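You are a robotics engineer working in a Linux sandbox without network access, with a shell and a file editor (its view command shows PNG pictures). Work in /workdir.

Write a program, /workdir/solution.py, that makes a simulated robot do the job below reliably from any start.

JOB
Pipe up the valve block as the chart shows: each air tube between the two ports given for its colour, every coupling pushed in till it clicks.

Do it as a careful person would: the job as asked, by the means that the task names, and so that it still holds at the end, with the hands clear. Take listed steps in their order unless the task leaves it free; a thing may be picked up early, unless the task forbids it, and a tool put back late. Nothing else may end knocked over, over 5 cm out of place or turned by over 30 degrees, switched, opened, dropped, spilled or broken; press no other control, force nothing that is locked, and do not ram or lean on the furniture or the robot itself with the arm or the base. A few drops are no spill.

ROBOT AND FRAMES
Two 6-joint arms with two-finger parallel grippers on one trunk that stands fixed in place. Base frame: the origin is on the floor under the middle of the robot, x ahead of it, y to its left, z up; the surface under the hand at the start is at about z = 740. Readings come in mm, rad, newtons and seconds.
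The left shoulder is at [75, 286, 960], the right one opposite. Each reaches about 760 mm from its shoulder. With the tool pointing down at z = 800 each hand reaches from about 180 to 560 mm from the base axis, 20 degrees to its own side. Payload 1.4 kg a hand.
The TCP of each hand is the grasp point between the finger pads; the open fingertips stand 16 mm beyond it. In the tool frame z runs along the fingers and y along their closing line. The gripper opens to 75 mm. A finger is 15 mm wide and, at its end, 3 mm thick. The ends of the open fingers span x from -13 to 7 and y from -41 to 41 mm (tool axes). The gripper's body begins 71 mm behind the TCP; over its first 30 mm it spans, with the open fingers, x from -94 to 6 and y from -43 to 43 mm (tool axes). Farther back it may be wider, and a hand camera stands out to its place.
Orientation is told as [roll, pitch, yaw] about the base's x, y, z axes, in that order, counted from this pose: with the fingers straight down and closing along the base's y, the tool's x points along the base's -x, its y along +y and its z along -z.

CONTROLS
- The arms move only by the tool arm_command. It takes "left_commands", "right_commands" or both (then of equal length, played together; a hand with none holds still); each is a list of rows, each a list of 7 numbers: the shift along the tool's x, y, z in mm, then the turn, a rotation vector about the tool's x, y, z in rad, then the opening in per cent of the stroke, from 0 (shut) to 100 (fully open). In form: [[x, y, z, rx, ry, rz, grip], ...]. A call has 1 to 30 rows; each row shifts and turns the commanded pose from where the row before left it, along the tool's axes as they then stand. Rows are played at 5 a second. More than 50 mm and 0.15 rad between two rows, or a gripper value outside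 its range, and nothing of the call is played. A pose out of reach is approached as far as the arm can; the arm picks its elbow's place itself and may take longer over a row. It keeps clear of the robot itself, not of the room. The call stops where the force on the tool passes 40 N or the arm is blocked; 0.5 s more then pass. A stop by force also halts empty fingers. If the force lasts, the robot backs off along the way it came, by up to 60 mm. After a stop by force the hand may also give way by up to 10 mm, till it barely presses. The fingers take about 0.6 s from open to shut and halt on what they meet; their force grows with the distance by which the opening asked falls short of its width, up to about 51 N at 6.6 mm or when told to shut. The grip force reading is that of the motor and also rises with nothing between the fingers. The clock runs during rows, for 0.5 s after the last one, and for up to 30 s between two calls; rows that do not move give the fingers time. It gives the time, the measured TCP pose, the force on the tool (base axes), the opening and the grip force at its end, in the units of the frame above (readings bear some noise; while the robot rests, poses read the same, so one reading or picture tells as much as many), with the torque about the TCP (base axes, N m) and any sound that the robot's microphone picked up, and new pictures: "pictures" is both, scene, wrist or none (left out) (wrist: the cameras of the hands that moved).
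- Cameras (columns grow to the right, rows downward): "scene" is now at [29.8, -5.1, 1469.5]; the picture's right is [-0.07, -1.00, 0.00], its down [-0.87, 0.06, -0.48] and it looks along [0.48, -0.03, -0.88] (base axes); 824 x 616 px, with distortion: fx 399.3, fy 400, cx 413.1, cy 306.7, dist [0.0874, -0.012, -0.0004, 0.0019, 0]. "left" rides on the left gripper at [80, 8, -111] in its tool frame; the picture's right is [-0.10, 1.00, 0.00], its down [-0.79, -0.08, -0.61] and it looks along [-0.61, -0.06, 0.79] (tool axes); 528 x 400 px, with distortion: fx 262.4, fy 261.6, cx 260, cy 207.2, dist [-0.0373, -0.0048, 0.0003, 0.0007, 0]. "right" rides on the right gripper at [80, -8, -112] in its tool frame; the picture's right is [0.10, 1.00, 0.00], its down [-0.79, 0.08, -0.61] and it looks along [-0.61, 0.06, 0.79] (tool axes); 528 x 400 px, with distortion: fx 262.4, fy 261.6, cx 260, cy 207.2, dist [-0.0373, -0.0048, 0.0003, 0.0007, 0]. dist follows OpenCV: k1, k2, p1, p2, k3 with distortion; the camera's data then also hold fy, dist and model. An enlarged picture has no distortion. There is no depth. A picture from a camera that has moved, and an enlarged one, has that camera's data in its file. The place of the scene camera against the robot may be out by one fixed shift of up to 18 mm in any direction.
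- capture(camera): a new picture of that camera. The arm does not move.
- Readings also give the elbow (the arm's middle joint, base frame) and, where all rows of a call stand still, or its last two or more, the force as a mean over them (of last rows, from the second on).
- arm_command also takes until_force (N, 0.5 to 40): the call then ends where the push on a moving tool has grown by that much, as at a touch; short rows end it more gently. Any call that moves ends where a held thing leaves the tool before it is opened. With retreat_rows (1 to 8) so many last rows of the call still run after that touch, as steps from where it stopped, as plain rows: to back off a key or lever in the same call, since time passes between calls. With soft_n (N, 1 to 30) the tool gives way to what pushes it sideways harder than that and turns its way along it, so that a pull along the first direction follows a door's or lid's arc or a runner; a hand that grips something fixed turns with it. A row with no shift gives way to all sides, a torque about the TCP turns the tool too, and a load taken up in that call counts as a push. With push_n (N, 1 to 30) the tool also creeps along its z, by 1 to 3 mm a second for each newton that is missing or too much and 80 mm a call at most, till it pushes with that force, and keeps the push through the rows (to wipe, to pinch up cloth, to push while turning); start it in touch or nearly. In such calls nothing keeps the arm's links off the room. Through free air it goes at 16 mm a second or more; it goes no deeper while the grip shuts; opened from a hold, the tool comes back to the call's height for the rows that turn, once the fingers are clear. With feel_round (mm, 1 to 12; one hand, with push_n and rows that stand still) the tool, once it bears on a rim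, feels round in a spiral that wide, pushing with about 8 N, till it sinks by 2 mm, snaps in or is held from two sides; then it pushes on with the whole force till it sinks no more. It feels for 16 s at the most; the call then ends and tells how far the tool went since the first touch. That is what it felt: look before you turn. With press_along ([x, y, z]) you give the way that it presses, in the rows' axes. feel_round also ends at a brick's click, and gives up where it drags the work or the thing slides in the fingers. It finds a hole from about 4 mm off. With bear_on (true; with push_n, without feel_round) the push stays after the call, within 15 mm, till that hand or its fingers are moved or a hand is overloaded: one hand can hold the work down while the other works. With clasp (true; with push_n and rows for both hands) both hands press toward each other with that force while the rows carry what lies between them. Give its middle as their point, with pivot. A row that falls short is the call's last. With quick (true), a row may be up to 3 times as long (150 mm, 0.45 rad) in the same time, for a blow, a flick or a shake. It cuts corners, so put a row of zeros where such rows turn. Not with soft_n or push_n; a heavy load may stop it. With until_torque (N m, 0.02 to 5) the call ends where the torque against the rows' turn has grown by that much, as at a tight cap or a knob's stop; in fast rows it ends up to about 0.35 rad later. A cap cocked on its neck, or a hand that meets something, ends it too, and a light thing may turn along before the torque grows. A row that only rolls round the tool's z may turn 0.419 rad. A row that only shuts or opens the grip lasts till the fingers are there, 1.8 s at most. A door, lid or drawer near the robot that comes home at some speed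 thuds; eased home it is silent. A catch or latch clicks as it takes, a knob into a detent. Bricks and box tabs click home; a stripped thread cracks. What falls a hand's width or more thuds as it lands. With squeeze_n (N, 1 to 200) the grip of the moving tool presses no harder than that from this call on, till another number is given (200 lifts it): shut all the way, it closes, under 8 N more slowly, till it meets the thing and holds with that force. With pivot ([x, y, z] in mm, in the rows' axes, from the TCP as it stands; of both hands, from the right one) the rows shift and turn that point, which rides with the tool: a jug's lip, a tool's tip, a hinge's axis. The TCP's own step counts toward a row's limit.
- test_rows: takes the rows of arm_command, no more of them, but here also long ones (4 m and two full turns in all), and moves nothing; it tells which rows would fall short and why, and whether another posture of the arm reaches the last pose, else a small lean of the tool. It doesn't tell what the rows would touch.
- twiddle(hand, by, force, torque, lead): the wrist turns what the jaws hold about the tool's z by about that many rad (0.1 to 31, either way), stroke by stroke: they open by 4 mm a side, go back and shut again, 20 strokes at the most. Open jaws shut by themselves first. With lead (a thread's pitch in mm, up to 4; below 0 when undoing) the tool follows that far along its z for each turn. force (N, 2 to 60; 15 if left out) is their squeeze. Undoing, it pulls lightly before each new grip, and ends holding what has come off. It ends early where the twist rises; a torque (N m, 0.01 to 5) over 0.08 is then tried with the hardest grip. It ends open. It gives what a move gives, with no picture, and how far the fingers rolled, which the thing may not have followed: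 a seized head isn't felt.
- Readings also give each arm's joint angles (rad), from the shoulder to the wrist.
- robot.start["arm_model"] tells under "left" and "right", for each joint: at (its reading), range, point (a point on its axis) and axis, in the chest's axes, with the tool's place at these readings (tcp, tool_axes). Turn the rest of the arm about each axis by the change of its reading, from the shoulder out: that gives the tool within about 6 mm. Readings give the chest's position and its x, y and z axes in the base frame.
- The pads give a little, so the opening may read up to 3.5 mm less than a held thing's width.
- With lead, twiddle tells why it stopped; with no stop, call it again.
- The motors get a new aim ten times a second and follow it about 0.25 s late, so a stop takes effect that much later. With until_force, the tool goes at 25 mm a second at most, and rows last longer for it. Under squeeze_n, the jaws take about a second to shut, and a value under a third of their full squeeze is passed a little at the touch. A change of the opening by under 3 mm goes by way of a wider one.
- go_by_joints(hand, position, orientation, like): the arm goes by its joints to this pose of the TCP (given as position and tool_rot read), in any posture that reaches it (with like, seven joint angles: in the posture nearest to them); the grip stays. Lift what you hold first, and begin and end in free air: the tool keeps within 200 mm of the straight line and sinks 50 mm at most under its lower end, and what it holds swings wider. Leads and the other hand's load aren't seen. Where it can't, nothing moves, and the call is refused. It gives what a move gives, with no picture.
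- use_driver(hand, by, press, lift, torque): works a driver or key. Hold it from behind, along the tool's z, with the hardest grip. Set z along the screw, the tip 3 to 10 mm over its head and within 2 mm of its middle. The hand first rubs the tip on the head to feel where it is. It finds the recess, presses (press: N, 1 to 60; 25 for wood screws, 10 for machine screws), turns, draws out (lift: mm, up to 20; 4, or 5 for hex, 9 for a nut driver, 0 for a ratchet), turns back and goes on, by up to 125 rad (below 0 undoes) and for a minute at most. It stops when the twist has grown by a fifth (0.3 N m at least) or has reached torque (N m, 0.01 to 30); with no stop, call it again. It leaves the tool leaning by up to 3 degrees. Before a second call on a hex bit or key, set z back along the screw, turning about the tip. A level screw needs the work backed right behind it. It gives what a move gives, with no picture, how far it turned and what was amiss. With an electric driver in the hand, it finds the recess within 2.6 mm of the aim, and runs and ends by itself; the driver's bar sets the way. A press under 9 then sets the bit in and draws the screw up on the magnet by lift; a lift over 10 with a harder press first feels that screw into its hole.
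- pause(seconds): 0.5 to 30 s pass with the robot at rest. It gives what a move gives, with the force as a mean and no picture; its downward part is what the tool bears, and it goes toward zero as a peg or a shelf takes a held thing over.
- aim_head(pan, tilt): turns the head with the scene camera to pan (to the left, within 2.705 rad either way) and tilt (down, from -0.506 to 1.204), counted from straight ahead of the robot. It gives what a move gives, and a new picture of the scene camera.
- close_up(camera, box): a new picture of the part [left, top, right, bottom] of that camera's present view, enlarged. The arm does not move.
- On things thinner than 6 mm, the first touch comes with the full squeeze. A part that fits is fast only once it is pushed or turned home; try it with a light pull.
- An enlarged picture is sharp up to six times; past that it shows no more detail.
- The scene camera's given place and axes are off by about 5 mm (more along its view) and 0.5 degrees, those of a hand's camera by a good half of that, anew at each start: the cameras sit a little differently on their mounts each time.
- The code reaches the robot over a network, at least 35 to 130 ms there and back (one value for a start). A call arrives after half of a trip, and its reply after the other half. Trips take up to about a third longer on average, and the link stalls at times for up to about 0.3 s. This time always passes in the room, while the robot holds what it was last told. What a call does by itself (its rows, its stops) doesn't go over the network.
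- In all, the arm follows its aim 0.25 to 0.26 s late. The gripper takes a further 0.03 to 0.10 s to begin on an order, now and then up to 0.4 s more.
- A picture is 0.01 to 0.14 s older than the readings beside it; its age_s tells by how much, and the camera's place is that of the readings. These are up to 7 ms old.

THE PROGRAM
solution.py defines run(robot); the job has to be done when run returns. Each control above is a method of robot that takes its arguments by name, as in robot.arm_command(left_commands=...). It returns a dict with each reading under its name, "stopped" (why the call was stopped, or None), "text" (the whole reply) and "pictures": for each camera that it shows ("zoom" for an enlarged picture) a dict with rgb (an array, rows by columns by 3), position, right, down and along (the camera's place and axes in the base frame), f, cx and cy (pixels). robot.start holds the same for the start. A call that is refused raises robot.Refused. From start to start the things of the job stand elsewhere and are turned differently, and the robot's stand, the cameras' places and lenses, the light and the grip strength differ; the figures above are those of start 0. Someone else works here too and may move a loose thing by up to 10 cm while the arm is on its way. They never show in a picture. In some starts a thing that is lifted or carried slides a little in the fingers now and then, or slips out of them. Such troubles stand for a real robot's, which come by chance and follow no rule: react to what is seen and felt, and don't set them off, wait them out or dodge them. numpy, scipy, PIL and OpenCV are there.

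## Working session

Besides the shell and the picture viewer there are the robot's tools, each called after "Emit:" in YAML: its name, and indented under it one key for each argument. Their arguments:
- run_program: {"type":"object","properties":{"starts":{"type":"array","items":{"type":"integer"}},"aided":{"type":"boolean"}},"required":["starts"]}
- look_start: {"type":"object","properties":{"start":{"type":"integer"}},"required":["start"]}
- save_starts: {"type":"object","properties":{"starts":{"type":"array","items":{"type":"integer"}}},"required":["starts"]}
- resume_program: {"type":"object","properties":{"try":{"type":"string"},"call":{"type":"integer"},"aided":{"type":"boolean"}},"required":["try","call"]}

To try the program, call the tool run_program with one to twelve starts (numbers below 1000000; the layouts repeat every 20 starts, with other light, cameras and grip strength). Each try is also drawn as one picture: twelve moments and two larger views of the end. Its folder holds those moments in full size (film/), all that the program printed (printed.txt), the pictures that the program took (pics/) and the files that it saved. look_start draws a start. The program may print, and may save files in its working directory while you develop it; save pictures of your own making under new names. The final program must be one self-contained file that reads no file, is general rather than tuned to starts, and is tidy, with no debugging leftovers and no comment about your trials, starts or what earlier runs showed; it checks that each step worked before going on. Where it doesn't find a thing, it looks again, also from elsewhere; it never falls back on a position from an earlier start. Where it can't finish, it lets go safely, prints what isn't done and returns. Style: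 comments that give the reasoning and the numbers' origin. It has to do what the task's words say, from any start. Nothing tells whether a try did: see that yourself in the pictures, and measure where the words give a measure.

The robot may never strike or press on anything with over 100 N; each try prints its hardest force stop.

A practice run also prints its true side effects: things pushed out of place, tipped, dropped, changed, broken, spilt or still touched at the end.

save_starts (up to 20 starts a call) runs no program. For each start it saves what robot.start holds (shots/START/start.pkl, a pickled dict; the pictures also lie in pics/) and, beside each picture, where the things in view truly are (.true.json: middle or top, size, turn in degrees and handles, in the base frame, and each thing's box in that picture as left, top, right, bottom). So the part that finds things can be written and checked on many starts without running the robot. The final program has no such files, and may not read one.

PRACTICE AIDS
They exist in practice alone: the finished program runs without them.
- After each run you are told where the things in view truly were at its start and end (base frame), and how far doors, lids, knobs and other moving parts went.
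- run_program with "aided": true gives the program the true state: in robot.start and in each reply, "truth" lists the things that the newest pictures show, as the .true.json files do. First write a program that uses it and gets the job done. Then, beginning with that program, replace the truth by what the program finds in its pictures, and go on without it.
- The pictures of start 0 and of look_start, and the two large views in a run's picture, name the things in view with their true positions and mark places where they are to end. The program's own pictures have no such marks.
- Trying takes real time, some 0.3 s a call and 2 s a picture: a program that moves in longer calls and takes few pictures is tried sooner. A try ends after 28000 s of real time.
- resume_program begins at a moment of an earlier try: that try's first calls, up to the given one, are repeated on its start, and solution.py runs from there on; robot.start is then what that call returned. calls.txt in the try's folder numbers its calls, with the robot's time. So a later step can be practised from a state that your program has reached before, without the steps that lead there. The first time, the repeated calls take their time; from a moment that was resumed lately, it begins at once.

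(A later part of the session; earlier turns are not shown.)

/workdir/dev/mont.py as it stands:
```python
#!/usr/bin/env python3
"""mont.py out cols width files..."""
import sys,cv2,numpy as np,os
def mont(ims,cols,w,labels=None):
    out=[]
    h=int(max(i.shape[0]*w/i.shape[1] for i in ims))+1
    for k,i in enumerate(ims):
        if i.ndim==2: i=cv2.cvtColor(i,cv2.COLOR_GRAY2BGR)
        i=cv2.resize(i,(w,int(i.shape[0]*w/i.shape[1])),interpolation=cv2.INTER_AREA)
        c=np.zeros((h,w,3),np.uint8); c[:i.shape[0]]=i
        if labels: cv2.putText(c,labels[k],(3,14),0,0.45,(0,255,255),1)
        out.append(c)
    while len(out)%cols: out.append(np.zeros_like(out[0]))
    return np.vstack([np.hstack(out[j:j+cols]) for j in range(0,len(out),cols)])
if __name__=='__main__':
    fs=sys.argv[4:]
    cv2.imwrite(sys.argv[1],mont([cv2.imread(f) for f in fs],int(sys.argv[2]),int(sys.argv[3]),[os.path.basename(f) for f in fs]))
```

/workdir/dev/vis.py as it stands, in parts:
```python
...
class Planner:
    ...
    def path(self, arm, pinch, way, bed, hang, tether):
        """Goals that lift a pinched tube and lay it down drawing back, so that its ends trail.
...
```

```bash
cd /workdir && sed -n 1,300p src/4_job.py
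```

```text
# ---------------------------------------------------------------- the bench

# What a look tells of one tube: its loose couplings, its points on the table, and a search
# tree of the other tubes' points.
Tube = namedtuple("Tube", "colour couplings points clutter")


class Bench:
    """What the head camera has found out, and which ports are plugged."""

    def __init__(self, robot):
        self.robot, self.camera = robot, Camera(robot, "scene")
        self.eye, self.eye_error = None, np.zeros(3)
        self.block = self.chart = None
        self.wanted = {}  # colour: its two ports
        self.plugged = set()

    def aim_head(self, pan, tilt):
        self.robot.aim_head(pan=pan, tilt=tilt)
        self.eye = camera_pose(self.robot.capture(camera="scene")["pictures"]["scene"])

    def look(self, points, margin):
        eye = Pose(self.eye.position + self.eye_error, self.eye.axes)
        return self.camera.look(eye, np.array(points, float), margin)

    def find_fixtures(self):
        """Find the block and read the chart, with the head turned elsewhere if need be."""
        across = np.array([0, 320.0, 0])
        for pan, tilt, x in ((0, 1.0, 510), (0.15, 0.95, 430), (-0.15, 0.9, 600), (0, 0.85, 510)):
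            self.aim_head(pan, tilt)
            near = np.array([x, 0, PORT_Z])
            view = self.look([near - across, near + across], 0)
            row = find_port_row(view, near, unit(across), 10)
            if not row:
                continue
            middle, heading = place_row(view, row, near, 1)
            # The camera's place is least sure along its view; the row's height settles that.
            lift = (PORT_Z - middle[2]) * UP
            self.eye_error += lift
            self.block = Fixture(middle + lift, heading, BLOCK_BOXES)
            near = self.block.world((260, 0, 140))  # the chart stands behind the block
            view = self.look([near - across, near + across], 70)
            row = find_chart_row(view, near)
            self.wanted = read_chart(view, row) if row else {}
            if self.wanted:
                self.chart = Fixture(*place_row(view, row, near, CHART_SCALE), CHART_BOXES)
                return
        raise Setback("the block or its chart was not found")

    def free_ports(self, colour):
        return [port for port in self.wanted[colour] if port not in self.plugged]

    def tether(self, colour):
        """Where a tube leaves its plugged coupling; None while both ends are loose."""
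        for port in self.plugged.intersection(self.wanted[colour]):
            return self.block.port(port) - PLUG_LENGTH * self.block.inward
        return None

    def beside_block(self, *boxes):
        return Fixture(self.block.middle, heading_of(self.block.inward), boxes)

    def obstacles(self):
        plugs = self.beside_block(*(((-PLUG_LENGTH, left - 8, -8), (0, left + 8, 8))
                                    for left in PORT_LEFT[list(self.plugged)]))
        return [self.block, self.chart, plugs]

    def clearance(self, points):
        room = [self.beside_block(WALL_BOX), Fixture(np.zeros(3), 0, [ROBOT_BOX])]
        return min(fixture.clearance(points) for fixture in self.obstacles() + room)

    def halves(self):
        """The bench's two halves as (low corner, high corner), and some air in front of them."""
        middle = self.block.middle[1]
        return [((BENCH_X[0] - 20, y), (BENCH_X[1], y + BENCH_HALF_WIDTH - 10))
                for y in (middle - BENCH_HALF_WIDTH + 10, middle)]

    def head_views(self):
        return [(self.look([(x, y, TABLE_Z) for x, y in product(*zip(low, high))], 0), 0, low, high)
                for low, high in self.halves()]

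    def survey(self, colour, views):
        """Find a tube in views, each as (view, what the fingers hide, low corner, high corner)."""
        found, own, clutter = [], [], [np.zeros((1, 3))]
        for view, fingers, low, high in views:
            hidden = np.maximum(fingers, view.cover(
                corners for fixture in self.obstacles() for corners in fixture.corners()))
            for other in HUES:
                points = tube_points(view, other, low, high, hidden)
                (own if other == colour else clutter).append(points)
            headings = np.arange(0, 360, 10) * DEG
            for score, spot in spot_couplings(view, colour, low, high, headings, hidden, 3):
                coupling, share = fit_coupling(view, colour, spot, UP, (3, 3, 0.3, 0.02, 0.2))
                if score > 0.42:
                    found.append((score + share, coupling))
        couplings = [coupling for _, coupling in best_apart(found)]
        return Tube(colour, couplings[:len(self.free_ports(colour))], np.vstack(own),
                    cKDTree(np.vstack(clutter)))

    def check_plugs(self):
        """Strike off the plugged ports in front of which their tube's colour is not seen."""
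        view = self.look(self.block.port([0, 11]), 50)
        patch = np.mgrid[-28:-12, -4:5, 0:1].reshape(3, 1, -1).T
        for colour, ports in self.wanted.items():
            for port in ports:
                pixels = view.project(self.block.port(port) + patch @ self.block.frame.T)
                if sample(view.likeness(colour), pixels).mean() < 0.15:
                    self.plugged.discard(port)


# ---------------------------------------------------------------- planning

TRAVEL_Z = TABLE_Z + 160  # the fingertips pass over the block's knobs
HOVER = 60.0  # twice what the arm's height can be misread by
# 6 mm to spare on either side of a coupling, and still clear of one in the next port.
APPROACH_GAP = 26.0
ROLLS = np.array([0, 7, -7, 14, -14, 21, -21, 28, -28]) * DEG
UNFIT = 1000.0  # the cost from which a way is taken only for want of another

Plugging = namedtuple("Plugging", "arm grip port")
Carrying = namedtuple("Carrying", "arm pinch path")


class Planner:
    """Chooses a tube's next step.  Costs are in mm of leeway given up."""

    def __init__(self, bench, arms):
        self.bench, self.block, self.arms = bench, bench.block, arms
        self.misses = []  # places where a hand has come up empty

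    def misses_at(self, points):
        return sum(np.linalg.norm(points - miss, axis=-1) < 14 for miss in self.misses)

    def can_take(self, arm, goal):
        goals = goal, shifted(goal, up=HOVER)
        return arm.reaches(*goals) and all(
            self.bench.clearance(to_world(arm.pose_for(each), hand_points(APPROACH_GAP))) > 6
            for each in goals)

    def grip(self, arm, coupling):
        """The least rolled goal at which an arm can take a coupling, or None."""
        arm.held = GRIP
        grips = (coupling._replace(roll=roll) for roll in ROLLS)
        return next((grip for grip in grips if self.can_take(arm, grip)), None)

    def pinch(self, arm, axis):
        """The least tilted goal at which an arm can take a tube, or None."""
        arm.held = PINCH
        for angle in (0, 14, 28, 42):  # any more, and the camera comes down on the table
            pinch = arm.tilted(Axis(axis.point, level(heading_of(axis.ahead))), angle * DEG)
            # Rolled any more, the upper fingertip would pass over the tube.
            pinch = pinch._replace(roll=np.clip(pinch.roll, -9 * DEG, 9 * DEG))
            if self.can_take(arm, pinch):
                return pinch
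        return None

    def mouth(self, arm, port):
        """The goal with the pin's tip at a port's mouth, or None if it is out of reach."""
        for roll in ROLLS[:5]:
            mouth = shifted(Axis(self.block.port(port), self.block.inward, roll), -PIN_TIP)
            if arm.reaches(shifted(mouth, 15), shifted(mouth, -45, 55)):
                return mouth
        return None

    def bed(self, tube):
        """A free place in front of a tube's ports for its loose ends, or the middle between them."""
        lefts = PORT_LEFT[self.bench.free_ports(tube.colour)]
        # Slanting inward, the tube's bend comes to lie away from the tubes already plugged.
        ahead = turn(-np.sign(PORT_LEFT[self.bench.wanted[tube.colour]].mean()) * 25 * DEG * UP)
        frame = ahead @ self.block.frame
        depth, aside = np.mgrid[75:126:10, -150:151:10].reshape(2, -1)
        beds = self.block.world(np.column_stack([-depth, lefts.mean() + aside,
                                                 np.full(len(depth), LYING_Z - PORT_Z)]))
        # A tube's two ends hang 54 mm apart.
        ends = product((-15, 15), (-27, 27) if len(lefts) == 2 else (0,), (0,))
        room = np.min([tube.clutter.query(beds + frame @ end)[0] for end in ends], axis=0)
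        cost = np.maximum(40 - room, 0) ** 2 / 10 + 0.1 * np.abs(aside) + 0.3 * (depth - 75)
        tether = self.bench.tether(tube.colour)
        if tether is not None:
            cost += np.maximum(np.abs(np.abs((beds - tether) @ self.block.left) - 110) - 60, 0)
        return Axis(beds[cost.argmin()], frame[:, 0])

    def other_end_cost(self, tube, coupling, port):
        """How badly the tube's other end will lie once this one is in a port."""
        others = [other for other in tube.couplings if other is not coupling]
        if not others:
            return UNFIT
        depth, left, _ = self.block.local(others[0].point)
        aside = left - PORT_LEFT[port]
        # That end swings round to point away from the port, and a hand still has to take it
        # from behind.
        cost = UNFIT * (others[0].ahead @ self.block.inward < 0.3 or not -160 < depth < -35
                        or abs(aside) > 270)
        # It should lie toward its own port, and the tube should not be drawn across it.
        cost += 200 * (aside * (PORT_LEFT[self.bench.wanted[tube.colour]] - PORT_LEFT[port]).sum() < 0)
        cost += 100 * (aside * (left - self.block.local(coupling.point)[1]) < 0)
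        return cost + 2 * max(70 - abs(aside), 0) + 0.1 * abs(PORT_LEFT[port])

    def plugging(self, tube, choosy):
        """The best way to plug one of a tube's ends as it lies, or None."""
        ports = self.bench.free_ports(tube.colour)
        options = []
        for port, coupling, arm in product(ports, tube.couplings, self.arms):
            grip = self.grip(arm, coupling)
            mouth = grip and self.mouth(arm, port)
            if not mouth:
                continue
            room = tube.clutter.query(coupling.point)[0]
            cost = (3 * max(25 - room, 0) + 0.05 * np.linalg.norm(coupling.point - arm.shoulder)
                    + 2 * (abs(grip.roll) + abs(mouth.roll)) / DEG
                    + UNFIT / 2 * self.misses_at(coupling.point))
            if len(ports) == 2:
                cost += self.other_end_cost(tube, coupling, port)
            if cost < UNFIT or not choosy:
                options.append((cost, Plugging(arm, grip, port)))
        return min(options, key=lambda option: option[0])[1] if options else None

    def carrying(self, tube):
        """The best way to take a tube by the hose and bring its ends to their bed, or None."""
        tether = self.bench.tether(tube.colour)
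        if not len(tube.points) or (tether is None and not tube.couplings):
            return None
        if tube.couplings:
            lengths = np.min([lengths_along(tube.points, shifted(coupling, BODY[-1][0]).point)
                              for coupling in tube.couplings], axis=0)
        else:
            root = tube.points[np.linalg.norm(tube.points - tether, axis=1).argmin()]
            lengths = TUBE_LENGTH - lengths_along(tube.points, root)
        # A loose tube is taken by its middle, a tethered one near its loose end.
        best = TUBE_LENGTH / 2 + 10 if tether is None else 60
        costs = (np.abs(lengths - best) + 4 * np.maximum(20 - tube.clutter.query(tube.points)[0], 0)
                 + 20 * self.misses_at(tube.points) + UNFIT * (tube.points[:, 0] < BENCH_X[0] + 15))
        bed = self.bed(tube)
        while costs.min() < 130:
            index = costs.argmin()
            costs[np.linalg.norm(tube.points - tube.points[index], axis=1) < 7] = np.inf
            axis = tube_axis(tube.points, lengths, index)
            free = lengths[index] if tether is not None else max(lengths[index], TUBE_LENGTH - lengths[index])
            for arm, way in product(sorted(self.arms, key=lambda arm: -arm.outward * axis.point[1]),
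                                    (1, -1) if axis.ahead[0] > 0 else (-1, 1)):
                pinch = self.pinch(arm, Axis(axis.point, way * axis.ahead))
                # The coupling adds 44 mm to what hangs, and the bend takes some away.
                path = pinch and self.path(arm, pinch, way, bed, max(free, 20) + 35, tether)
                if path:
                    return Carrying(arm, pinch, path)
        return None

    def path(self, arm, pinch, way, bed, hang, tether):
        """Goals that lift a pinched tube and lay it down drawing back, so that its ends trail.

        hang: how far the pins hang under the fingers.  way: 1 if the hand heads toward the
        loose end, else -1.  Returns None if the wrist cannot turn as needed.
        """
        def aloft(point, height, ahead):
            point = np.array([max(point[0], BENCH_X[0] + 10), point[1], TABLE_Z + height])
            if tether is not None:
                slack = 0.85 * (TUBE_LENGTH + 35 - hang)
                point = tether + (point - tether) * min(slack / np.linalg.norm(point - tether), 1)
            return Axis(point, ahead)

        height = hang + 70  # the pins pass over the plugged tubes
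        rising = [] if tether is not None else [aloft(pinch.point, height, level(heading_of(pinch.ahead)))]
        depth, left, _ = self.block.local(pinch.point)
        if depth > -70 and abs(left) > PORT_LEFT[0]:  # the ends have to go round the block's corner
            corner = self.block.world((-70, np.sign(left) * np.clip(abs(left), 300, 400), 0))
            rising.append(aloft(corner, height, level(heading_of(pinch.ahead))))
        tips = shifted(bed, PIN_TIP).point
        # A loose tube may be turned either way; a tethered one must not be given a curl.
        sides = ((-arm.outward, arm.outward) if tether is None
                 else (way * np.copysign(1, (bed.point - tether) @ self.block.left),))
        for across in sorted((side * np.cross(UP, bed.ahead) for side in sides),
                             key=lambda across: -across @ pinch.ahead):
            laying = [aloft(tips - hang * np.cos(angle) * bed.ahead, hang * np.sin(angle), across)
                      for angle in (75 * DEG, 55 * DEG, 35 * DEG, np.arcsin(28 / hang))]
            if arm.reaches(*laying[1:]):
                goals = [*rising, aloft(tips - 25 * bed.ahead, height, across),
                         aloft(tips, hang + 15, across), *laying]
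                return goals
        return None


# ---------------------------------------------------------------- the job

HELD_GAP = (10.0, 15.5)  # a body of 14 mm, less what the pads give
PINCHED_GAP = 0.5  # a tube of 4 mm reads 1 to 2


class Job:
    def __init__(self, robot):
        self.arms = [Arm(robot, "left"), Arm(robot, "right")]
        self.bench = Bench(robot)
        self.block = self.planner = None
        self.carried = Counter()  # how often each tube has been laid out

    # ------------------------------------------------------------ getting ready

    @staticmethod
    def parking(arm):
        """High over the bench's front corner: out of the head camera's way, and off the wall."""
```

```bash
cd /workdir && sed -n 300,600p src/4_job.py; cat dev/build.sh dev/debug.py
```

```text
        """High over the bench's front corner: out of the head camera's way, and off the wall."""
        return Axis(np.array([290.0, 410 * arm.outward, 1010]), turn([0, LEAN / 2, 0])[:, 0])

    @staticmethod
    def overhead(arm, goal):
        return arm.within_reach(shifted(goal, up=max(TRAVEL_Z - goal.point[2], 0)))

    def calibrate(self, arm):
        """Find the camera's place on the hand, then the hand's errors by the row of ports."""
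        parking, views = self.parking(arm), []
        for step in range(7):
            arm.move(parking._replace(point=parking.point + step * np.array([10, -45 * arm.outward, 0])))
            views.append(arm.look(to_world(arm.pose, arm.fingertips()), 14)[0])
            if len(views) >= 3 and arm.locate_camera(views):
                break
        else:
            raise Setback(f"the {arm.side} camera does not see its fingers")
        learnt = 0
        for left, heading in ((10, 0), (170, -25), (40, 20), (-20, 0), (110, 0), (30, 0), (120, -15)):
            left, heading = left * arm.outward, heading * arm.outward * DEG
            arm.move(Axis(self.block.world((-105, left, 125)), turn(heading * UP) @ self.block.inward))
            near = self.block.world((0, left + 235 * np.tan(heading), 0))
            half = (190 if learnt else 270) * self.block.left
            view, _ = arm.look([near - half, near + half], 0)
            # At first the error may pass the ports' spacing, so nearly all have to be seen.
            row = find_port_row(view, near, self.block.left, 7 if learnt else 10)
            if not row:
                continue
            ports = self.block.port(list(row))
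            distances = np.linalg.norm(ports - view.origin, axis=1, keepdims=True)
            seen = view.origin + view.rays(np.array(list(row.values()))) * distances
            if not learnt or np.abs((seen - ports) @ self.block.left).max() < 25:
                arm.learn(view, zip(seen, ports), along=50.0, across=0.8)
                learnt += 1
            if learnt == 3:
                return
        if not learnt:
            raise Setback(f"the {arm.side} camera does not find the ports")

    def hand_views(self):
        """Views of the bench from the hands, for what the head cannot make out."""
        views = []
        for arm in self.arms:
            arm.held = PINCH
            for y in self.block.middle[1] + arm.outward * np.array([390, 130]):
                low, high = (BENCH_X[0] - 20, y - 130), (BENCH_X[1] - 100, y + 130)
                arm.move(arm.within_reach(Axis(np.array([460, y, 990]), turn([0, -0.25, 0])[:, 0])))
                views.append((*arm.look([(*low, TABLE_Z), (*high, TABLE_Z)], 60), low, high))
            self.withdraw(arm)
        return views

    # ------------------------------------------------------------ moving a tube

    def sight_tube(self, arm, tube, pinch, shift, window):
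        """How far, to the hand's camera, a tube lies from where the head saw it."""
        near = pinch.point + shift
        view, fingers = arm.look(near, window + 45)
        seen = tube_points(view, tube.colour, near[:2] - window - 35, near[:2] + window + 35, fingers)
        more, share = tube_shift(seen, tube.points + shift, window) if len(seen) > 15 else (0, 0)
        if share < 0.4:
            raise Setback("the tube is not where it was seen")
        return shift + more

    def carry(self, tube, plan):
        """Lift a tube by the hose and lay it in front of its ports."""
        arm, pinch, path = plan
        arm.held, arm.opening = PINCH, APPROACH_GAP
        path = [arm.within_reach(goal) for goal in path]
        arm.move(self.overhead(arm, pinch), speed=200)
        shift = np.zeros(3)
        for window in (40, 12):
            shift = self.sight_tube(arm, tube, plan.pinch, shift, window)
            pinch = pinch._replace(point=plan.pinch.point + shift)
            if window == 40:
                pinch = self.planner.pinch(arm, pinch) or pinch
            arm.settle(shifted(pinch, up=45), 2.5, speed=100)
        arm.touch_down(pinch)
        arm.set_opening(0.0)
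        for goals in ([shifted(pinch, up=30), *path[:-6]], path[-6:-5], path[-5:]):
            if arm.gap < PINCHED_GAP:
                raise Setback("the tube is not in the fingers")
            arm.move(*goals, speed=90)
        self.carried[tube.colour] += 1
        arm.set_opening(APPROACH_GAP)

    # ------------------------------------------------------------ taking a coupling

    def sight_coupling(self, arm, colour, guess, window):
        """Find a lying coupling with the hand's camera, within a window (mm) of a guess."""
        view, fingers = arm.look(guess.point, window + 16)
        headings = heading_of(guess.ahead) + np.arange(-24, 25, 6) * DEG
        spots = spot_couplings(view, colour, guess.point[:2] - window, guess.point[:2] + window,
                               headings, fingers, 2)
        fits = [fit_coupling(view, colour, start, UP, (8, 3, 5, 6 * DEG, 10 * DEG), fingers)
                for start in (guess, *(spot._replace(roll=guess.roll) for _, spot in spots))]
        coupling, share = max(
            fits, key=lambda fit: fit[1] - np.linalg.norm(fit[0].point - guess.point) / 200)
        if share < 0.5:
            raise Setback("the coupling is not where it was seen")
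        return coupling

    def pick(self, arm, colour, grip):
        arm.held, arm.opening = GRIP, APPROACH_GAP
        arm.move(self.overhead(arm, grip), shifted(grip, up=HOVER), speed=200)
        grip = self.sight_coupling(arm, colour, grip, 28)
        arm.settle(shifted(grip, up=20), 2.0)
        grip = self.sight_coupling(arm, colour, grip, 8)
        # Rolled, the lower of the open fingers would meet the table first.
        short = max((APPROACH_GAP / 2 + 2) * abs(np.sin(grip.roll)) - 1.5, 0)
        arm.settle(shifted(grip, up=short + 3), 1.0)
        arm.move(shifted(grip, up=short))
        arm.set_opening(0.0)
        self.check_hold(arm)
        arm.move(shifted(grip, up=25), shifted(grip, up=HOVER), speed=80)
        self.measure_hold(arm, colour)
        depth = self.block.local(grip.point)[0]
        if depth > -45:  # from beside the block, come round its corner
            arm.move(arm.within_reach(grip._replace(
                point=grip.point - (depth + 75) * self.block.inward + 90 * UP)), speed=90)

    @staticmethod
    def check_hold(arm):
        if not HELD_GAP[0] < arm.gap < HELD_GAP[1]:
            raise Setback("the coupling is not in the fingers")

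    def measure_hold(self, arm, colour):
        """See how the coupling sits.  The pads keep it centred, but it may slide between them."""
        self.check_hold(arm)
        view, fingers = arm.look(arm.place.point, 18)
        pose = arm.pose
        starts = [(0, 0, up, pitch * DEG, 0)
                  for up, pitch in ((0, 0), (-2, 0), (2, 0), (0, 5), (0, -6))]
        seen, share = fit_coupling(view, colour, arm.place, pose.axes @ HAND_UP,
                                   (2.0, 0.3, 2, 5 * DEG, 0.7 * DEG), fingers, starts)
        if share < 0.35:
            raise Setback("the coupling sits badly in the fingers")
        arm.held = Axis(to_local(pose, seen.point), seen.ahead @ pose.axes)

    # ------------------------------------------------------------ plugging

    def sight_ports(self, arm, port, reach):
        """Correct the hand's pose by the free ports within reach (mm) of one, if any is seen."""
        ports = self.block.port([other for other in range(12) if other not in self.bench.plugged
                                 and abs(PORT_LEFT[other] - PORT_LEFT[port]) <= reach])
        held = arm.place
        view, fingers = arm.look([held.point, *ports], 18)
        shell = held.point + 1.05 * rings(SLEEVE + BODY) @ frame_along(held.ahead).T
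        fits = fit_ports(view, ports, self.block.frame, np.maximum(fingers, view.cover([shell])))
        pairs = [(seen, known) for known, (seen, share) in zip(ports, fits) if share > 0.25]
        if pairs:
            arm.learn(view, pairs)
        return bool(pairs)

    def line_up(self, arm, colour, port, mouth):
        """Bring the pin to a port's mouth; tells whether the port was seen on the way."""
        # From above the row shows under the fingers; from in front the port between them.
        arm.move(shifted(mouth, -45, 55), speed=90)
        self.check_hold(arm)
        self.sight_ports(arm, port, 90)
        arm.move(shifted(mouth, -40, 10), speed=90)
        seen = False
        for ahead, up in ((-22, -4), (-10, -6)):
            arm.settle(shifted(mouth, ahead, up), 1.5, PIN_TIP)
            self.measure_hold(arm, colour)
            seen |= self.sight_ports(arm, port, 50)
        if seen:
            arm.settle(shifted(mouth, -5), 0.6, PIN_TIP)  # the port takes a pin up to 2 mm off
            arm.move(shifted(mouth, 2), speed=10)
        return seen

    def push_home(self, arm, mouth, force):
        """Push the coupling in and pull lightly; tells whether it stayed."""
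        home = shifted(mouth, PIN_TIP - SLEEVE[0][0])
        arm.press(shifted(mouth, 4), (1, 2, 4, 6))
        # The latch takes about 20 N.  A push that lingers there would count as a blocked arm.
        arm.press(home, [*np.arange(force, 7, -4)[::-1], *np.arange(force, 0, -5), 0])
        seated = arm.place.point
        arm.press(home, (-2, -4, -6, -6))
        # Held fast, the hand gives about 3 mm to this pull; free, it comes back by over 10.
        if (seated - arm.place.point) @ mouth.ahead > 6.5:
            return False
        arm.press(home, (-3, 0))
        return True

    def plug(self, arm, colour, port):
        mouth = self.planner.mouth(arm, port)
        if not mouth:
            raise Setback(f"port {PORT_NAMES[port]} is out of reach")
        stayed = False
        for force in (22, 26, 28):
            if not stayed and not self.line_up(arm, colour, port, mouth):
                continue
            clicks = arm.clicks
            try:
                stayed = self.push_home(arm, mouth, force)
            except Setback:
                stayed = arm.clicks > clicks  # a stop must not make the hand tear it out again
            if stayed and arm.clicks > clicks:
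                break
            if not stayed:
                arm.press(shifted(mouth, -3), (0,))
                arm.move(shifted(mouth, -25), speed=40)
        if not stayed:
            raise Setback(f"the coupling did not click into port {PORT_NAMES[port]}")
        self.bench.plugged.add(port)
        arm.set_opening(APPROACH_GAP)
        print(f"{colour}: clicked into port {PORT_NAMES[port]}")

    # ------------------------------------------------------------ letting go

    def put_down(self, arm, tube):
        """Lay what the fingers still hold on the tube's bed."""
        bed, place = self.planner.bed(tube), arm.place
        if arm.held is PINCH:
            bed = Axis(shifted(bed, -60).point, level(heading_of(place.ahead)))
        if place.point[2] > LYING_Z + 15:
            above = shifted(bed, -10, max(place.point[2] - LYING_Z, HOVER))
            arm.move(*map(arm.within_reach, (above, shifted(bed, up=35), shifted(bed, up=4))), speed=80)

    def withdraw(self, arm):
        """Let go, rise clear and park."""
        for attempt in range(4):
            try:
                if arm.opening < APPROACH_GAP:
                    arm.set_opening(APPROACH_GAP)
                if attempt >= 2:  # the shoulder alone lifts the hand out of any posture
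                    arm.sweep([arm.joints - [0, 0.2, 0, 0, 0, 0]], 60)
                elif arm.place.point[2] < TRAVEL_Z:
                    arm.move(shifted(arm.place, -5, 30), speed=60)
                arm.held = GRIP
                clear = [] if attempt >= 2 else [self.overhead(arm, shifted(arm.place, -10))]
                arm.move(*clear, self.parking(arm), speed=220 / (1 + attempt))
                return
            except Setback as setback:
                print(f"withdrawing: {setback}")

    # ------------------------------------------------------------ the whole

    def choose(self, tube):
        choosy = self.carried[tube.colour] < 2
        return (self.planner.plugging(tube, choosy) or self.planner.carrying(tube)
                or self.planner.plugging(tube, False))

    def advance(self, colour):
        """Look at a tube and do the next thing that it needs."""
        tube = self.bench.survey(colour, self.bench.head_views())
        plan = self.choose(tube)
        if not plan:
            tube = self.bench.survey(colour, self.hand_views())
            plan = self.choose(tube)
        if not plan:
            raise Setback("no loose end is seen that a hand can take")
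        try:
            if isinstance(plan, Carrying):
                self.carry(tube, plan)
            else:
                self.pick(plan.arm, colour, plan.grip)
                self.plug(plan.arm, colour, plan.port)
        except Setback as setback:
            print(f"{colour}: {setback}")
            self.planner.misses.append(plan[1].point)
            if plan.arm.opening == 0 and plan.arm.gap > PINCHED_GAP:
                self.put_down(plan.arm, tube)
        finally:
            self.withdraw(plan.arm)

    def work(self):
        for arm in self.arms:
            self.withdraw(arm)
        self.bench.find_fixtures()
        self.block, self.planner = self.bench.block, Planner(self.bench, self.arms)
        for arm in self.arms:
            self.calibrate(arm)
            self.withdraw(arm)
        wanted = self.bench.wanted
        # From the middle outward, so that there is always free table on a tube's outer side.
        order = sorted(wanted, key=lambda colour: np.abs(PORT_LEFT[wanted[colour]]).max())
        for _ in range(2):
            for colour in order:
                try:
                    for _ in range(6):
                        if self.bench.free_ports(colour):
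                            self.advance(colour)
                except Setback as setback:
                    print(f"{colour}: {setback}")
            self.bench.check_plugs()
            if len(self.bench.plugged) == 12:
                return


def run(robot):
    job = Job(robot)
    try:
        job.work()
    except Setback as setback:
        print(f"Not done: {setback}.")
    for colour in job.bench.wanted:
        for port in job.bench.free_ports(colour):
            print(f"Not done: the {colour} tube is not in port {PORT_NAMES[port]}.")
cd /workdir
cat src/1_head.py src/2_vision.py src/3_arm.py src/4_job.py > dev/vis.py
cp dev/vis.py solution.py
[ "$1" = final ] || cat dev/debug.py >> solution.py
python -c "import ast;ast.parse(open('solution.py').read())"

# ======================= DEV ONLY
import pickle as _pk, time as _t, traceback as _tb
np.set_printoptions(precision=1,suppress=True,linewidth=200)
_D={'n':0,'call':0,'clock':0,'log':open('log.txt','w'),'rec':[]}
def _log(*a): print(f"[{_D['call']} {_D['clock']:.0f}s]",*a,file=_D['log'],flush=True)
_print=print
def print(*a,**k):
    if 'file' not in k: _log('##',*a)
    if 'file' in k or 'clicked into' not in str(a[0]): _print(*a,**k)
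def _ax(a): return f"{a.point} h{heading_of(a.ahead)/DEG:.1f} p{np.arcsin(a.ahead[2])/DEG:.1f} r{a.roll/DEG:.0f}"
class _R:
    def __init__(s,r): s._r=r;s.start=r.start;s.Refused=r.Refused
    def __getattr__(s,n):
        f=getattr(s._r,n)
        def g(**k):
            r=f(**k);_D['call']+=1;_D['clock']=r.get('clock') or _D['clock'];_D['last']=r
            if r.get('heard') or r.get('stopped'): _log('HEARD',r.get('heard'),'STOP',r.get('stopped'))
            return r
        return g
def _wrap(o,name,after=None,before=None):
    f=o[name] if isinstance(o,dict) else getattr(o,name)
    def g(*a,**k):
        b=before(*a,**k) if before else None
        r=f(*a,**k)
        if after: after(r,b,*a,**k)
        return r
    if isinstance(o,dict): o[name]=g
    else: setattr(o,name,g)
def _vinit(r,b,v,picture,origin,axes):
    v.n=_D['call'];v.im=None
    _pk.dump(dict(jpg=cv2.imencode('.png',picture['rgb'])[1],f=picture['f'],cx=picture['cx'],cy=picture['cy'],origin=origin,axes=axes),open(f'v{v.n:04d}.pkl','wb')) if False else None
    _D['rec'].append(('view',v.n,origin,axes,picture['f'],picture['cx'],picture['cy'],np.array(picture['position']),cv2.imencode('.jpg',picture['rgb'],[1,96,cv2.IMWRITE_JPEG_SAMPLING_FACTOR,cv2.IMWRITE_JPEG_SAMPLING_FACTOR_444])[1]))
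_wrap(View,'__init__',_vinit)
def _fc(r,b,view,colour,guess,up,sigma,hidden=None,starts=None):
    _D['rec'].append(('coupling',view.n,colour,tuple(guess),up,tuple(r[0]),r[1]))
_wrap(globals(),'fit_coupling',_fc)
def _fp(r,b,view,guesses,frame,hidden):
    _log('  ports',[f"{(s-g)@frame}{q:.2f}" for (s,q),g in zip(r,guesses)])
    _D['rec'].append(('ports',view.n,guesses,frame,r))
_wrap(globals(),'fit_ports',_fp)
_wrap(Arm,'look',lambda r,b,a,*k:_D['rec'].append(('hand',r[0].n,a.side,tuple(a.pose),a.gap)))
def _learn(r,b,a,*k,**kw):
    s,R=a.misreading.error(*a.chain.forward(a.joints))
    _log('  learn',a.side,'moved',a.pose.position-b.position,rotvec(a.pose.axes@b.axes.T)/DEG,'err',s,rotvec(R)/DEG)
_wrap(Arm,'learn',_learn,lambda a,*k,**kw:a.pose)
_wrap(Misreading,'learn',lambda r,b,m,j,read,sl,si:_D['rec'].append(('learn',_D['call'],id(m),j,tuple(read),sl,si)))
_wrap(Arm,'locate_camera',lambda r,b,a,v:_log('mount',a.side,r,a.mount.position-b),lambda a,v:a.mount.position)
_wrap(Arm,'settle',lambda r,b,a,g,t,ahead=0,**k:_log('  settle',_D['call']-b,(shifted(a.place,ahead).point-shifted(g,ahead).point)@frame_along(g.ahead)),lambda *a,**k:_D['call'])
_wrap(Arm,'press',lambda r,b,a,g,f:_log('  press',max(f,key=abs),'tip',_D['job'].block.local(shifted(a.place,PIN_TIP).point)-_D['job'].block.local(g.point)*[0,1,1],_ax(a.place).split(']')[1],'F',_D['last'][a.side+'_ft_force'],a.gap))
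_wrap(Arm,'set_opening',lambda r,b,a,o:_log('  opening',o,a.gap,_ax(a.place)))
_wrap(Bench,'find_fixtures',lambda r,b,j:(_D.update(job=j),_log('block',j.block.middle,round(heading_of(j.block.inward)/DEG,1),j.eye_error,'chart',j.chart.middle,round(heading_of(j.chart.inward)/DEG))))
def _sv(r,b,j,c,views):
    _log('survey',c,[_ax(a)+f' L{j.block.local(a.point)[:2]}' for a in r.couplings],len(r.points))
    _D['rec'].append(('survey',_D['call'],c,set(j.plugged),[tuple(a) for a in r.couplings],r.points,r.clutter.data))
_wrap(Bench,'survey',_sv)
_wrap(Bench,'check_plugs',lambda r,b,j:_log('check_plugs lost',b-j.plugged),lambda j:set(j.plugged))
def _ch(r,b,j,t):
    _log('plan',r and (type(r).__name__,r[0].side,_ax(r[1]),PORT_NAMES[r[2]] if isinstance(r,Plugging) else f'tips L{j.block.local(r.path[-5].point)} {_ax(r.path[-1])}'),f'{_t.process_time()-b:.1f}s')
    if r: _D['rec']+=[('marks',_D['call']-k,r[1].point[None]) for k in (0,1)]
_wrap(Job,'choose',_ch,lambda *a:_t.process_time())
def _share(): return [x for x in _D['rec'] if x[0]=='coupling' and x[1]==_D['call']]
_wrap(Job,'sight_coupling',lambda r,b,j,a,c,g,w:_log('  sight',_ax(r),'d',(r.point-g.point)@frame_along(g.ahead),[round(float(x[-1]),2) for x in _share()]))
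def _mh(r,b,j,a,*k):
    F=frame_along(HAND_AHEAD,HAND_UP);d=a.held.ahead@F
    _log('  held',(a.held.point-GRIP.point)@F,'yaw,pitch',d[1:]/DEG,'tip',(shifted(a.held,30).point-shifted(GRIP,30).point)@F,[round(float(x[-1]),2) for x in _share()],a.gap)
_wrap(Job,'measure_hold',_mh)
_wrap(globals(),'tube_shift',lambda r,b,s,k,w:(_log('  tube shift',r[0],round(r[1],2),len(s)),_D['rec'].append(('marks',_D['call'],(k+r[0])[::5]))))
_wrap(Arm,'touch_down',lambda r,b,a,g:_log('  touch',(a.place.point-g.point)@frame_along(level(heading_of(g.ahead))),_D['call']-b),lambda *a:_D['call'])
_wrap(Job,'put_down',lambda r,b,j,a,*k:_log('  put down',a.gap,_ax(a.place)))
def _js(r,b,j,*k): _D['J']=j
_wrap(Job,'__init__',_js)
_run=run
def run(robot):
    try: _run(_R(robot))
    except Exception: _log(_tb.format_exc());raise
    finally:
        if 'job' in _D: _D['rec'].append(('bench',-1,[(f.middle,heading_of(f.inward)) for f in (_D['job'].block,_D['job'].chart)],_D['job'].wanted,[(a.misreading.state,tuple(a.mount)) for a in _D['J'].arms]))
        _pk.dump(_D['rec'],open('rec.pkl','wb'))
        _print('plugged',len(_D['job'].plugged) if 'job' in _D else None,'cpu',round(_t.process_time()))
```

```bash
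cd /workdir && cat dev/errfit.py dev/util.py dev/ov.py dev/flow.py dev/lg.sh dev/sub.py; ls runs | tail -20; nproc
```

```text
from util import *
import vis as S
from scipy.optimize import least_squares
def data(run,side):
    s,rec=pickle.load(open(run+'/rec.pkl','rb'));ch=S.Chain(s,side);out=[]
    T=list({tuple(t['centre']):t for r in rec for t in r[-1] if 'coupling' in t['name']}.values())
    for (sd,hold,q,read,p,_),f in zip([r for r in rec if r[0]==side],sorted(glob.glob(run+f'/pics/*_{side}.png'))[1:]):
        d=load(f);assert np.abs(d['position']-p['position']).max()<1
        v=S.View(d,*S.camera_pose(d));PP=[];UV=[]
        for c in ('red','orange','yellow','green','blue'):
            P=np.array([np.array(t['centre'])-7*S.level((t['yaw']+90)*S.DEG) for t in T if c in t['name']])
            if len(P)!=2: continue
            sc=v.scale(P.mean(0));pr=proj(p,S.camera_pose(p),P)
            if sc<0.6 or (S.to_local(S.camera_pose(p),P)[:,2]<50).any(): continue
            k=int(7*sc)|1;m=cv2.morphologyEx((v.likeness(c)>.4).astype('uint8'),cv2.MORPH_CLOSE,np.ones((3,3)));m=cv2.morphologyEx(m,cv2.MORPH_OPEN,cv2.getStructuringElement(2,(k,k)))
            _,_,st,ce=cv2.connectedComponentsWithStats(m);ok=(st[:,4]>150*sc*sc)&(st[:,4]<900*sc*sc)&(np.linalg.norm(ce-pr.mean(0),axis=1)<90)&(ce.min(1)>12)&(ce[:,0]<515)&(ce[:,1]<388);ce=ce[ok]
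            if len(ce)!=2: continue
            if (ce[0]-ce[1])@(pr[0]-pr[1])<0: ce=ce[::-1]
            if np.linalg.norm((ce[0]-ce[1])-(pr[0]-pr[1]))>12: continue
            PP+=list(P);UV+=list(ce)
        if PP: out.append((hold,q,S.Pose(*read),p,np.array(PP),np.array(UV)))
    return ch,out
def proj(p,eye,P):
    K=np.array([[p['f'],0,p['cx']],[0,p['fy'],p['cy']],[0,0,1]])
    return cv2.projectPoints(S.to_local(eye,P),np.zeros(3),np.zeros(3),K,np.array(p['dist']))[0][:,0]
if __name__=='__main__':
  for run in sorted(glob.glob('runs/022_start10/rec.pkl')):
    for side in ('left','right'):
        ch,D=data(run[:-8],side)
        def res(x):
            r=[]
            for hold,q,read,p,P,uv in D:
                e=S.camera_pose(p);m=S.Pose(S.to_local(read,e.position),read.axes.T@e.axes)
                t=ch.forward(q+x[:6]*S.DEG)[0]
                r.append((proj(p,S.Pose(S.to_world(t,m.position+x[6:9])+x[12:15],t.axes@S.turn(x[9:12]*S.DEG)@m.axes),P)-uv).ravel())
            return np.concatenate(r)
        for sg in ([5]*6+[3]*3+[.3]*3+[.01]*3,[5]*6+[15]*3+[2]*3+[15]*3):
            f=least_squares(lambda x:np.r_[res(x),x/sg],np.zeros(15),loss='soft_l1');r=res(f.x)
            print(run[5:-8],side[0],len(D),'med %.2f p90 %.2f'%(np.median(abs(r)),np.percentile(abs(r),90)),f.x.round(1))
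import json,cv2,numpy as np,pickle,glob,os,sys
sys.path.insert(0,'/workdir'); sys.path.insert(0,'/workdir/dev')
from mont import mont
np.set_printoptions(precision=2,suppress=True,linewidth=170)
def load(p):
    p=p.replace('.png','')
    d=json.load(open(p+'.json')); d={k:(np.array(v,float) if isinstance(v,list) else v) for k,v in d.items()}
    d['rgb']=cv2.imread(p+'.png')[:,:,::-1].copy(); return d
def ray(d,u,v): return d['along']+d['right']*(u-d['cx'])/d['f']+d['down']*(v-d['cy'])/d['f']
def hit(d,u,v,z):
    r=ray(d,u,v); return d['position']+r*(z-d['position'][2])/r[2]
def hitp(d,u,v,p,n):
    r=ray(d,u,v); return d['position']+r*((p-d['position'])@n)/(r@n)
def truth(i):
    T={}
    for c in ('scene','left','right'):
        for t in json.load(open(f'/workdir/shots/{i%20}/pics/000_{c}.true.json'))['things']:
            if 'coupling' in t['name']: T[tuple(t['centre'])]=t
    return list(T.values())
def show(view,k=1): 
    im=np.clip(view.rgb[:,:,::-1]*170,0,255).astype('uint8')
    return cv2.resize(im,None,fx=k,fy=k,interpolation=cv2.INTER_CUBIC) if k!=1 else im.copy()
def draw_coupling(S,im,view,ax,k=1,col=(255,0,255)):
    F=S.frame_along(ax.ahead,np.array([0.01,0.02,1.]))
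    for prof in (S.SLEEVE+S.BODY,((S.PIN_TIP,1),(S.PIN_TIP-2,2.5))):
        uv=(view.project(ax.point+S.rings(prof)@F.T)+.5)*k-.5
        cv2.polylines(im,[cv2.convexHull(np.round(uv*16).astype('int32'))],True,col,1,cv2.LINE_AA,4)
from util import *
import vis as S
class Run:
    def __init__(s,name):
        s.d=sorted(glob.glob(f'/workdir/runs/{name}'))[-1];s.rec=pickle.load(open(s.d+'/rec.pkl','rb'));s.js=None
    def get(s,kind,n): return [r for r in s.rec if r[0]==kind and r[1]==n]
    def view(s,n):
        _,_,o,ax,f,cx,cy,pos,*j=s.get('view',n)[0]
        if j: rgb=cv2.imdecode(j[0],1)
        else:
            s.js=s.js or {p:json.load(open(p)) for p in glob.glob(s.d+'/pics/*zoom.json')}
            p=min(s.js,key=lambda p:abs(s.js[p]['f']-f)+abs(s.js[p]['cx']-cx)+abs(s.js[p]['cy']-cy)+np.abs(s.js[p]['position']-pos).sum()+1e-4*abs(int(os.path.basename(p).split('_')[0])-n));rgb=load(p[:-5])['rgb']
        v=S.View(dict(rgb=rgb,f=f,cx=cx,cy=cy),o,ax);v.n=n;h=s.get('hand',n);v.fingers=None
        if h: v.pose=S.Pose(*h[0][3]);v.gap=h[0][4];v.fingers=v.cover(S.to_world(v.pose,x) for x in S.finger_solids(v.gap,0.3))
        return v
    def draw(s,n,gamma=1):
        n=min((r[1] for r in s.rec if r[0]=="view"),key=lambda k:abs(k-n))
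        v=s.view(n);im=(255*(show(v)/255.)**gamma).astype('uint8')
        if v.fingers is not None: cv2.drawContours(im,cv2.findContours(v.fingers.astype('uint8'),0,1)[0],-1,(255,255,0))
        C=s.get('coupling',n)
        for r in C if v.fingers is None else sorted(C,key=lambda r:r[6])[-1:]: draw_coupling(S,im,v,S.Axis(*r[5]))
        for r in s.get('ports',n):
            for p,q in r[4]:
                for u in v.project(p+S.hexagon_edges()[0][::3]@r[3].T): cv2.circle(im,tuple(np.round(u).astype(int)),1,(0,0,255),-1)
        for r in s.get('marks',n):
            for u in v.project(r[2]): cv2.circle(im,tuple(np.round(u).astype(int)),2,(255,0,255),-1)
        cv2.putText(im,str(n),(5,25),0,.8,(0,255,255),2);return im
if __name__=='__main__':
    os.system('rm -f /tmp/a.png')
    ims=[];cols,w,g=3,528,0.8
    for a in sys.argv[1:]:
        if 'start' in a: R=Run(a)
        elif a[0]=='c': cols=int(a[1:])
        elif a[0]=='w': w=int(a[1:])
        elif a[0]=='g': g=float(a[1:])
        else: ims.append(R.draw(int(a),g))
    cv2.imwrite('/tmp/a.png',mont(ims,min(cols,len(ims)),w))
import sys,re,glob
for pat in sys.argv[1:]:
  for d in sorted(glob.glob('/workdir/runs/'+pat)):
    print('\n==',d.split('/')[-1],end='');last=None
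    for l in open(d+'/log.txt'):
        n=l[1:].split()[0] if l[0]=='[' else ''
        if '] survey' in l:
            c=l.split()[3]
            print('\n'+c if c!=last else '|',n,*[f'{float(h):.0f}°({float(a):.0f},{float(b):.0f})' for h,a,b in re.findall(r'h(\S+) p\S+ r\S+ L\[\s*([-\d.]+)\s+([-\d.]+)',l)],end=' ');last=c
        elif '] plan' in l: print('>'+''.join(x[0] for x in re.findall(r"'(\w+)'",l)),end=' ')
        elif '##' in l and 'clicked into' not in l and 'Not done' not in l: print('!'+n,l.split(':',1)[-1].strip().replace('the ','')[:42],end=' ')
        elif 'thud' in l: print('THUD',end=' ')
print()
# lg.sh run from to [pattern]
awk -v a=$2 -v b=$3 '{n=substr($1,2)+0; if(n>=a&&n<=b) print}' /workdir/runs/$1/log.txt | grep -E "${4:-.}" | sed -E 's/ +/ /g; s/\[ /[/g; s/ \]/]/g; s/^\[([0-9]+) [0-9]+s\]/\1/' | cut -c1-170
def sub(path,pairs):
    s=open(path).read()
    for a,b in pairs:
        if isinstance(a,tuple):
            i=s.index(a[0]);j=s.index(a[1],i) if a[1] else len(s);s=s[:i]+b+s[j:]
        else:
            assert a in s,a;s=s.replace(a,b)
    open(path,'w').write(s)
013_start1
014_start1
014_start2
015_start0
016_start10
016_start3
017_start10
018_start10
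019_start10
020_start0
020_start1
020_start10
020_start2
020_start3
021_start1
021_start10
021_start3
022_start1
022_start10
023_start1
2
```

```bash
cd /workdir && cat > /tmp/m.py <<'E'
import sys;sys.path.insert(0,'dev')
from util import *
ims=[]
for i in range(20):
    im=cv2.imread(f'shots/{i}/pics/000_scene.png')[150:400,90:730].copy();cv2.putText(im,str(i),(5,25),0,.8,(0,255,255),2);ims.append(im)
cv2.imwrite('/tmp/a.png',mont(ims[:12],3,640))
E
python /tmp/m.py; python dev/flow.py '021*'
```

```text
== 021_start1
green 34 -78°(-113,174) -79°(-64,184) >Cl | 55 -22°(-75,109) -26°(-101,38) >Pl4 | 90 30°(-70,98) >PlC 
yellow 123 94°(-54,-357) 95°(-3,-355) >Cr | 143 24°(-72,-121) 25°(-94,-64) >Pr3 !179 something is in right hand's way | 185 17°(-86,-75) -33°(-79,-123) >PrD | 219 84°(-76,-83) >Pr3 
blue 261 -82°(0,301) -82°(-49,294) >Cl | 282 -29°(-104,168) -24°(-73,238) >Pl1 | 323 32°(-68,227) >PlB 
orange 357 114°(66,-329) 115°(112,-309) >Cr !370 tube is not in fingers | 375 113°(117,-324) 113°(75,-349) >Cr !388 tube is not in fingers | 393 113°(68,-338) 115°(116,-320) >Cr !407 tube is not in fingers | 412 113°(67,-338) 116°(117,-322) >Cr !414 tube is not where it was seen | 417 112°(67,-338) 116°(116,-321) >Cr | 437 19°(-89,-185) 30°(-75,-220) >Pr6 
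black 471 -72°(136,278) -85°(185,291) >Cl !483 tube is not in fingers | 488 -70°(184,292) -73°(136,281) >Cl | 507 -40°(-98,264) -160°(-193,269) >Cl !519 tube is not in fingers | 524 -40°(-98,264) -170°(-192,268) >Cl | 544 174°(-216,282) -63°(-131,231) >Pl2 | 608 -71°(-254,-556) > | 618 > !618 no loose end is seen that a hand can take 
red 620 77°(-116,-228) 76°(-165,-216) >Cr | 640 25°(-69,-336) 27°(-94,-270) >Pr5 | 680 -56°(-78,-232) >PrF 
orange 721 -38°(-71,-203) >PrE !762 coupling did not click into port E | 768 -34°(-54,-229) >Cr | 800 -51°(-107,-257) >PrE !813 something is in right hand's way | 817 -52°(-107,-257) >PrE !842 something is in right hand's way | 846 -52°(-107,-257) >PrE !859 something is in right hand's way | 863 -52°(-107,-257) >PrE !876 something is in right hand's way 
black 880 -71°(-253,-567) > | 890 > !890 no loose end is seen that a hand can take 
== 021_start10
green 34 -82°(-84,365) -81°(-35,373) >Cl | 60 -26°(-66,86) -28°(-102,24) >Pl4 | 99 21°(-63,74) >PlC 
yellow 135 110°(-54,-325) 111°(-6,-309) >Cr | 158 29°(-99,-58) 29°(-75,-113) >Pr3 | 198 -35°(-69,-96) >PrD 
blue 231 -115°(-54,239) -115°(-8,219) >Cl | 256 -44°(-182,365) -52°(-192,377) >Pl1 | 292 -152°(-260,241) >Cl | 315 -17°(-93,229) >PlB 
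orange 350 91°(71,-310) 90°(121,-311) >Cr !362 tube is not in fingers | 367 91°(71,-309) 91°(121,-309) >Cr | 389 32°(-76,-228) 25°(-100,-205) >Pr6 | 428 -35°(-72,-212) >PrE 
black 467 -117°(90,342) -114°(52,371) >Cl !478 tube is not in fingers | 483 -118°(89,342) -113°(53,374) >Cl !488 tube is not where it was seen | 492 -118°(89,342) -114°(54,374) >Cl | 519 -11°(-58,274) 121°(-135,341) >Cl | 541 2°(-218,358) -39°(-212,279) >Cl !545 tube is not where it was seen | 549 1°(-218,358) -39°(-212,279) >Cl !563 tube is not in fingers 
red 568 71°(-152,-294) 71°(-105,-312) >Pr5 | 604 -71°(-100,-256) >PrF 
black 643 -38°(-211,281) 11°(-222,355) >Cl !654 tube is not in fingers | 659 12°(-222,355) -42°(-212,280) > | 669 > !669 no loose end is seen that a hand can take 
== 021_start3
green 36 -127°(-143,309) -125°(-182,339) >Cl | 57 -28°(-102,35) -28°(-79,101) >Pr4 | 91 28°(-77,90) >PlC 
yellow 128 59°(-72,-234) 59°(-115,-208) >Pr3 | 169 -99°(-62,-186) >Cr | 191 -132°(-87,-178) >Cr | 212 -150°(-94,-181) >Cr !217 tube is not where it was seen | 221 -162°(-95,-178) >Cr | 243 -128°(-72,-214) >Cr 
blue 265 -128°(-112,209) -127°(-150,242) >Cl | 286 -30°(-100,216) -23°(-68,285) >Pl1 | 323 49°(-62,269) >PlB 
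orange 365 85°(201,-218) 84°(150,-213) >Cr !379 tube is not in fingers | 384 83°(201,-218) 85°(150,-218) >Cr !400 tube is not in fingers | 404 117°(-139,-378) 114°(-109,-401) >Cr !417 tube is not in fingers | 422 165°(-116,-424) 125°(-155,-402) >Cr !434 tube is not in fingers | 439 166°(-119,-426) 148°(-154,-435) >Cr !443 tube is not where it was seen | 447 116°(-147,-410) -58°(-48,-548) >Cr !449 tube is not where it was seen 
black 453 -107°(36,274) -70°(-250,-574) >Cl | 473 -32°(-65,278) -33°(-113,235) >Pl2 | 507 56°(-64,245) >PlA 
red 542 105°(-89,-329) 98°(-138,-342) >Cr | 564 34°(-57,-248) 28°(-100,-226) >Pr5 | 608 -45°(-57,-225) >PrF 
yellow 653 -99°(-61,-83) >Cr | 672 -53°(-64,-95) >PrD 
orange 717 -120°(-101,-106) -141°(-45,-84) > | 727 -106°(-45,-66) 42°(-17,-105) > !727 no loose end is seen that a hand can take 
```

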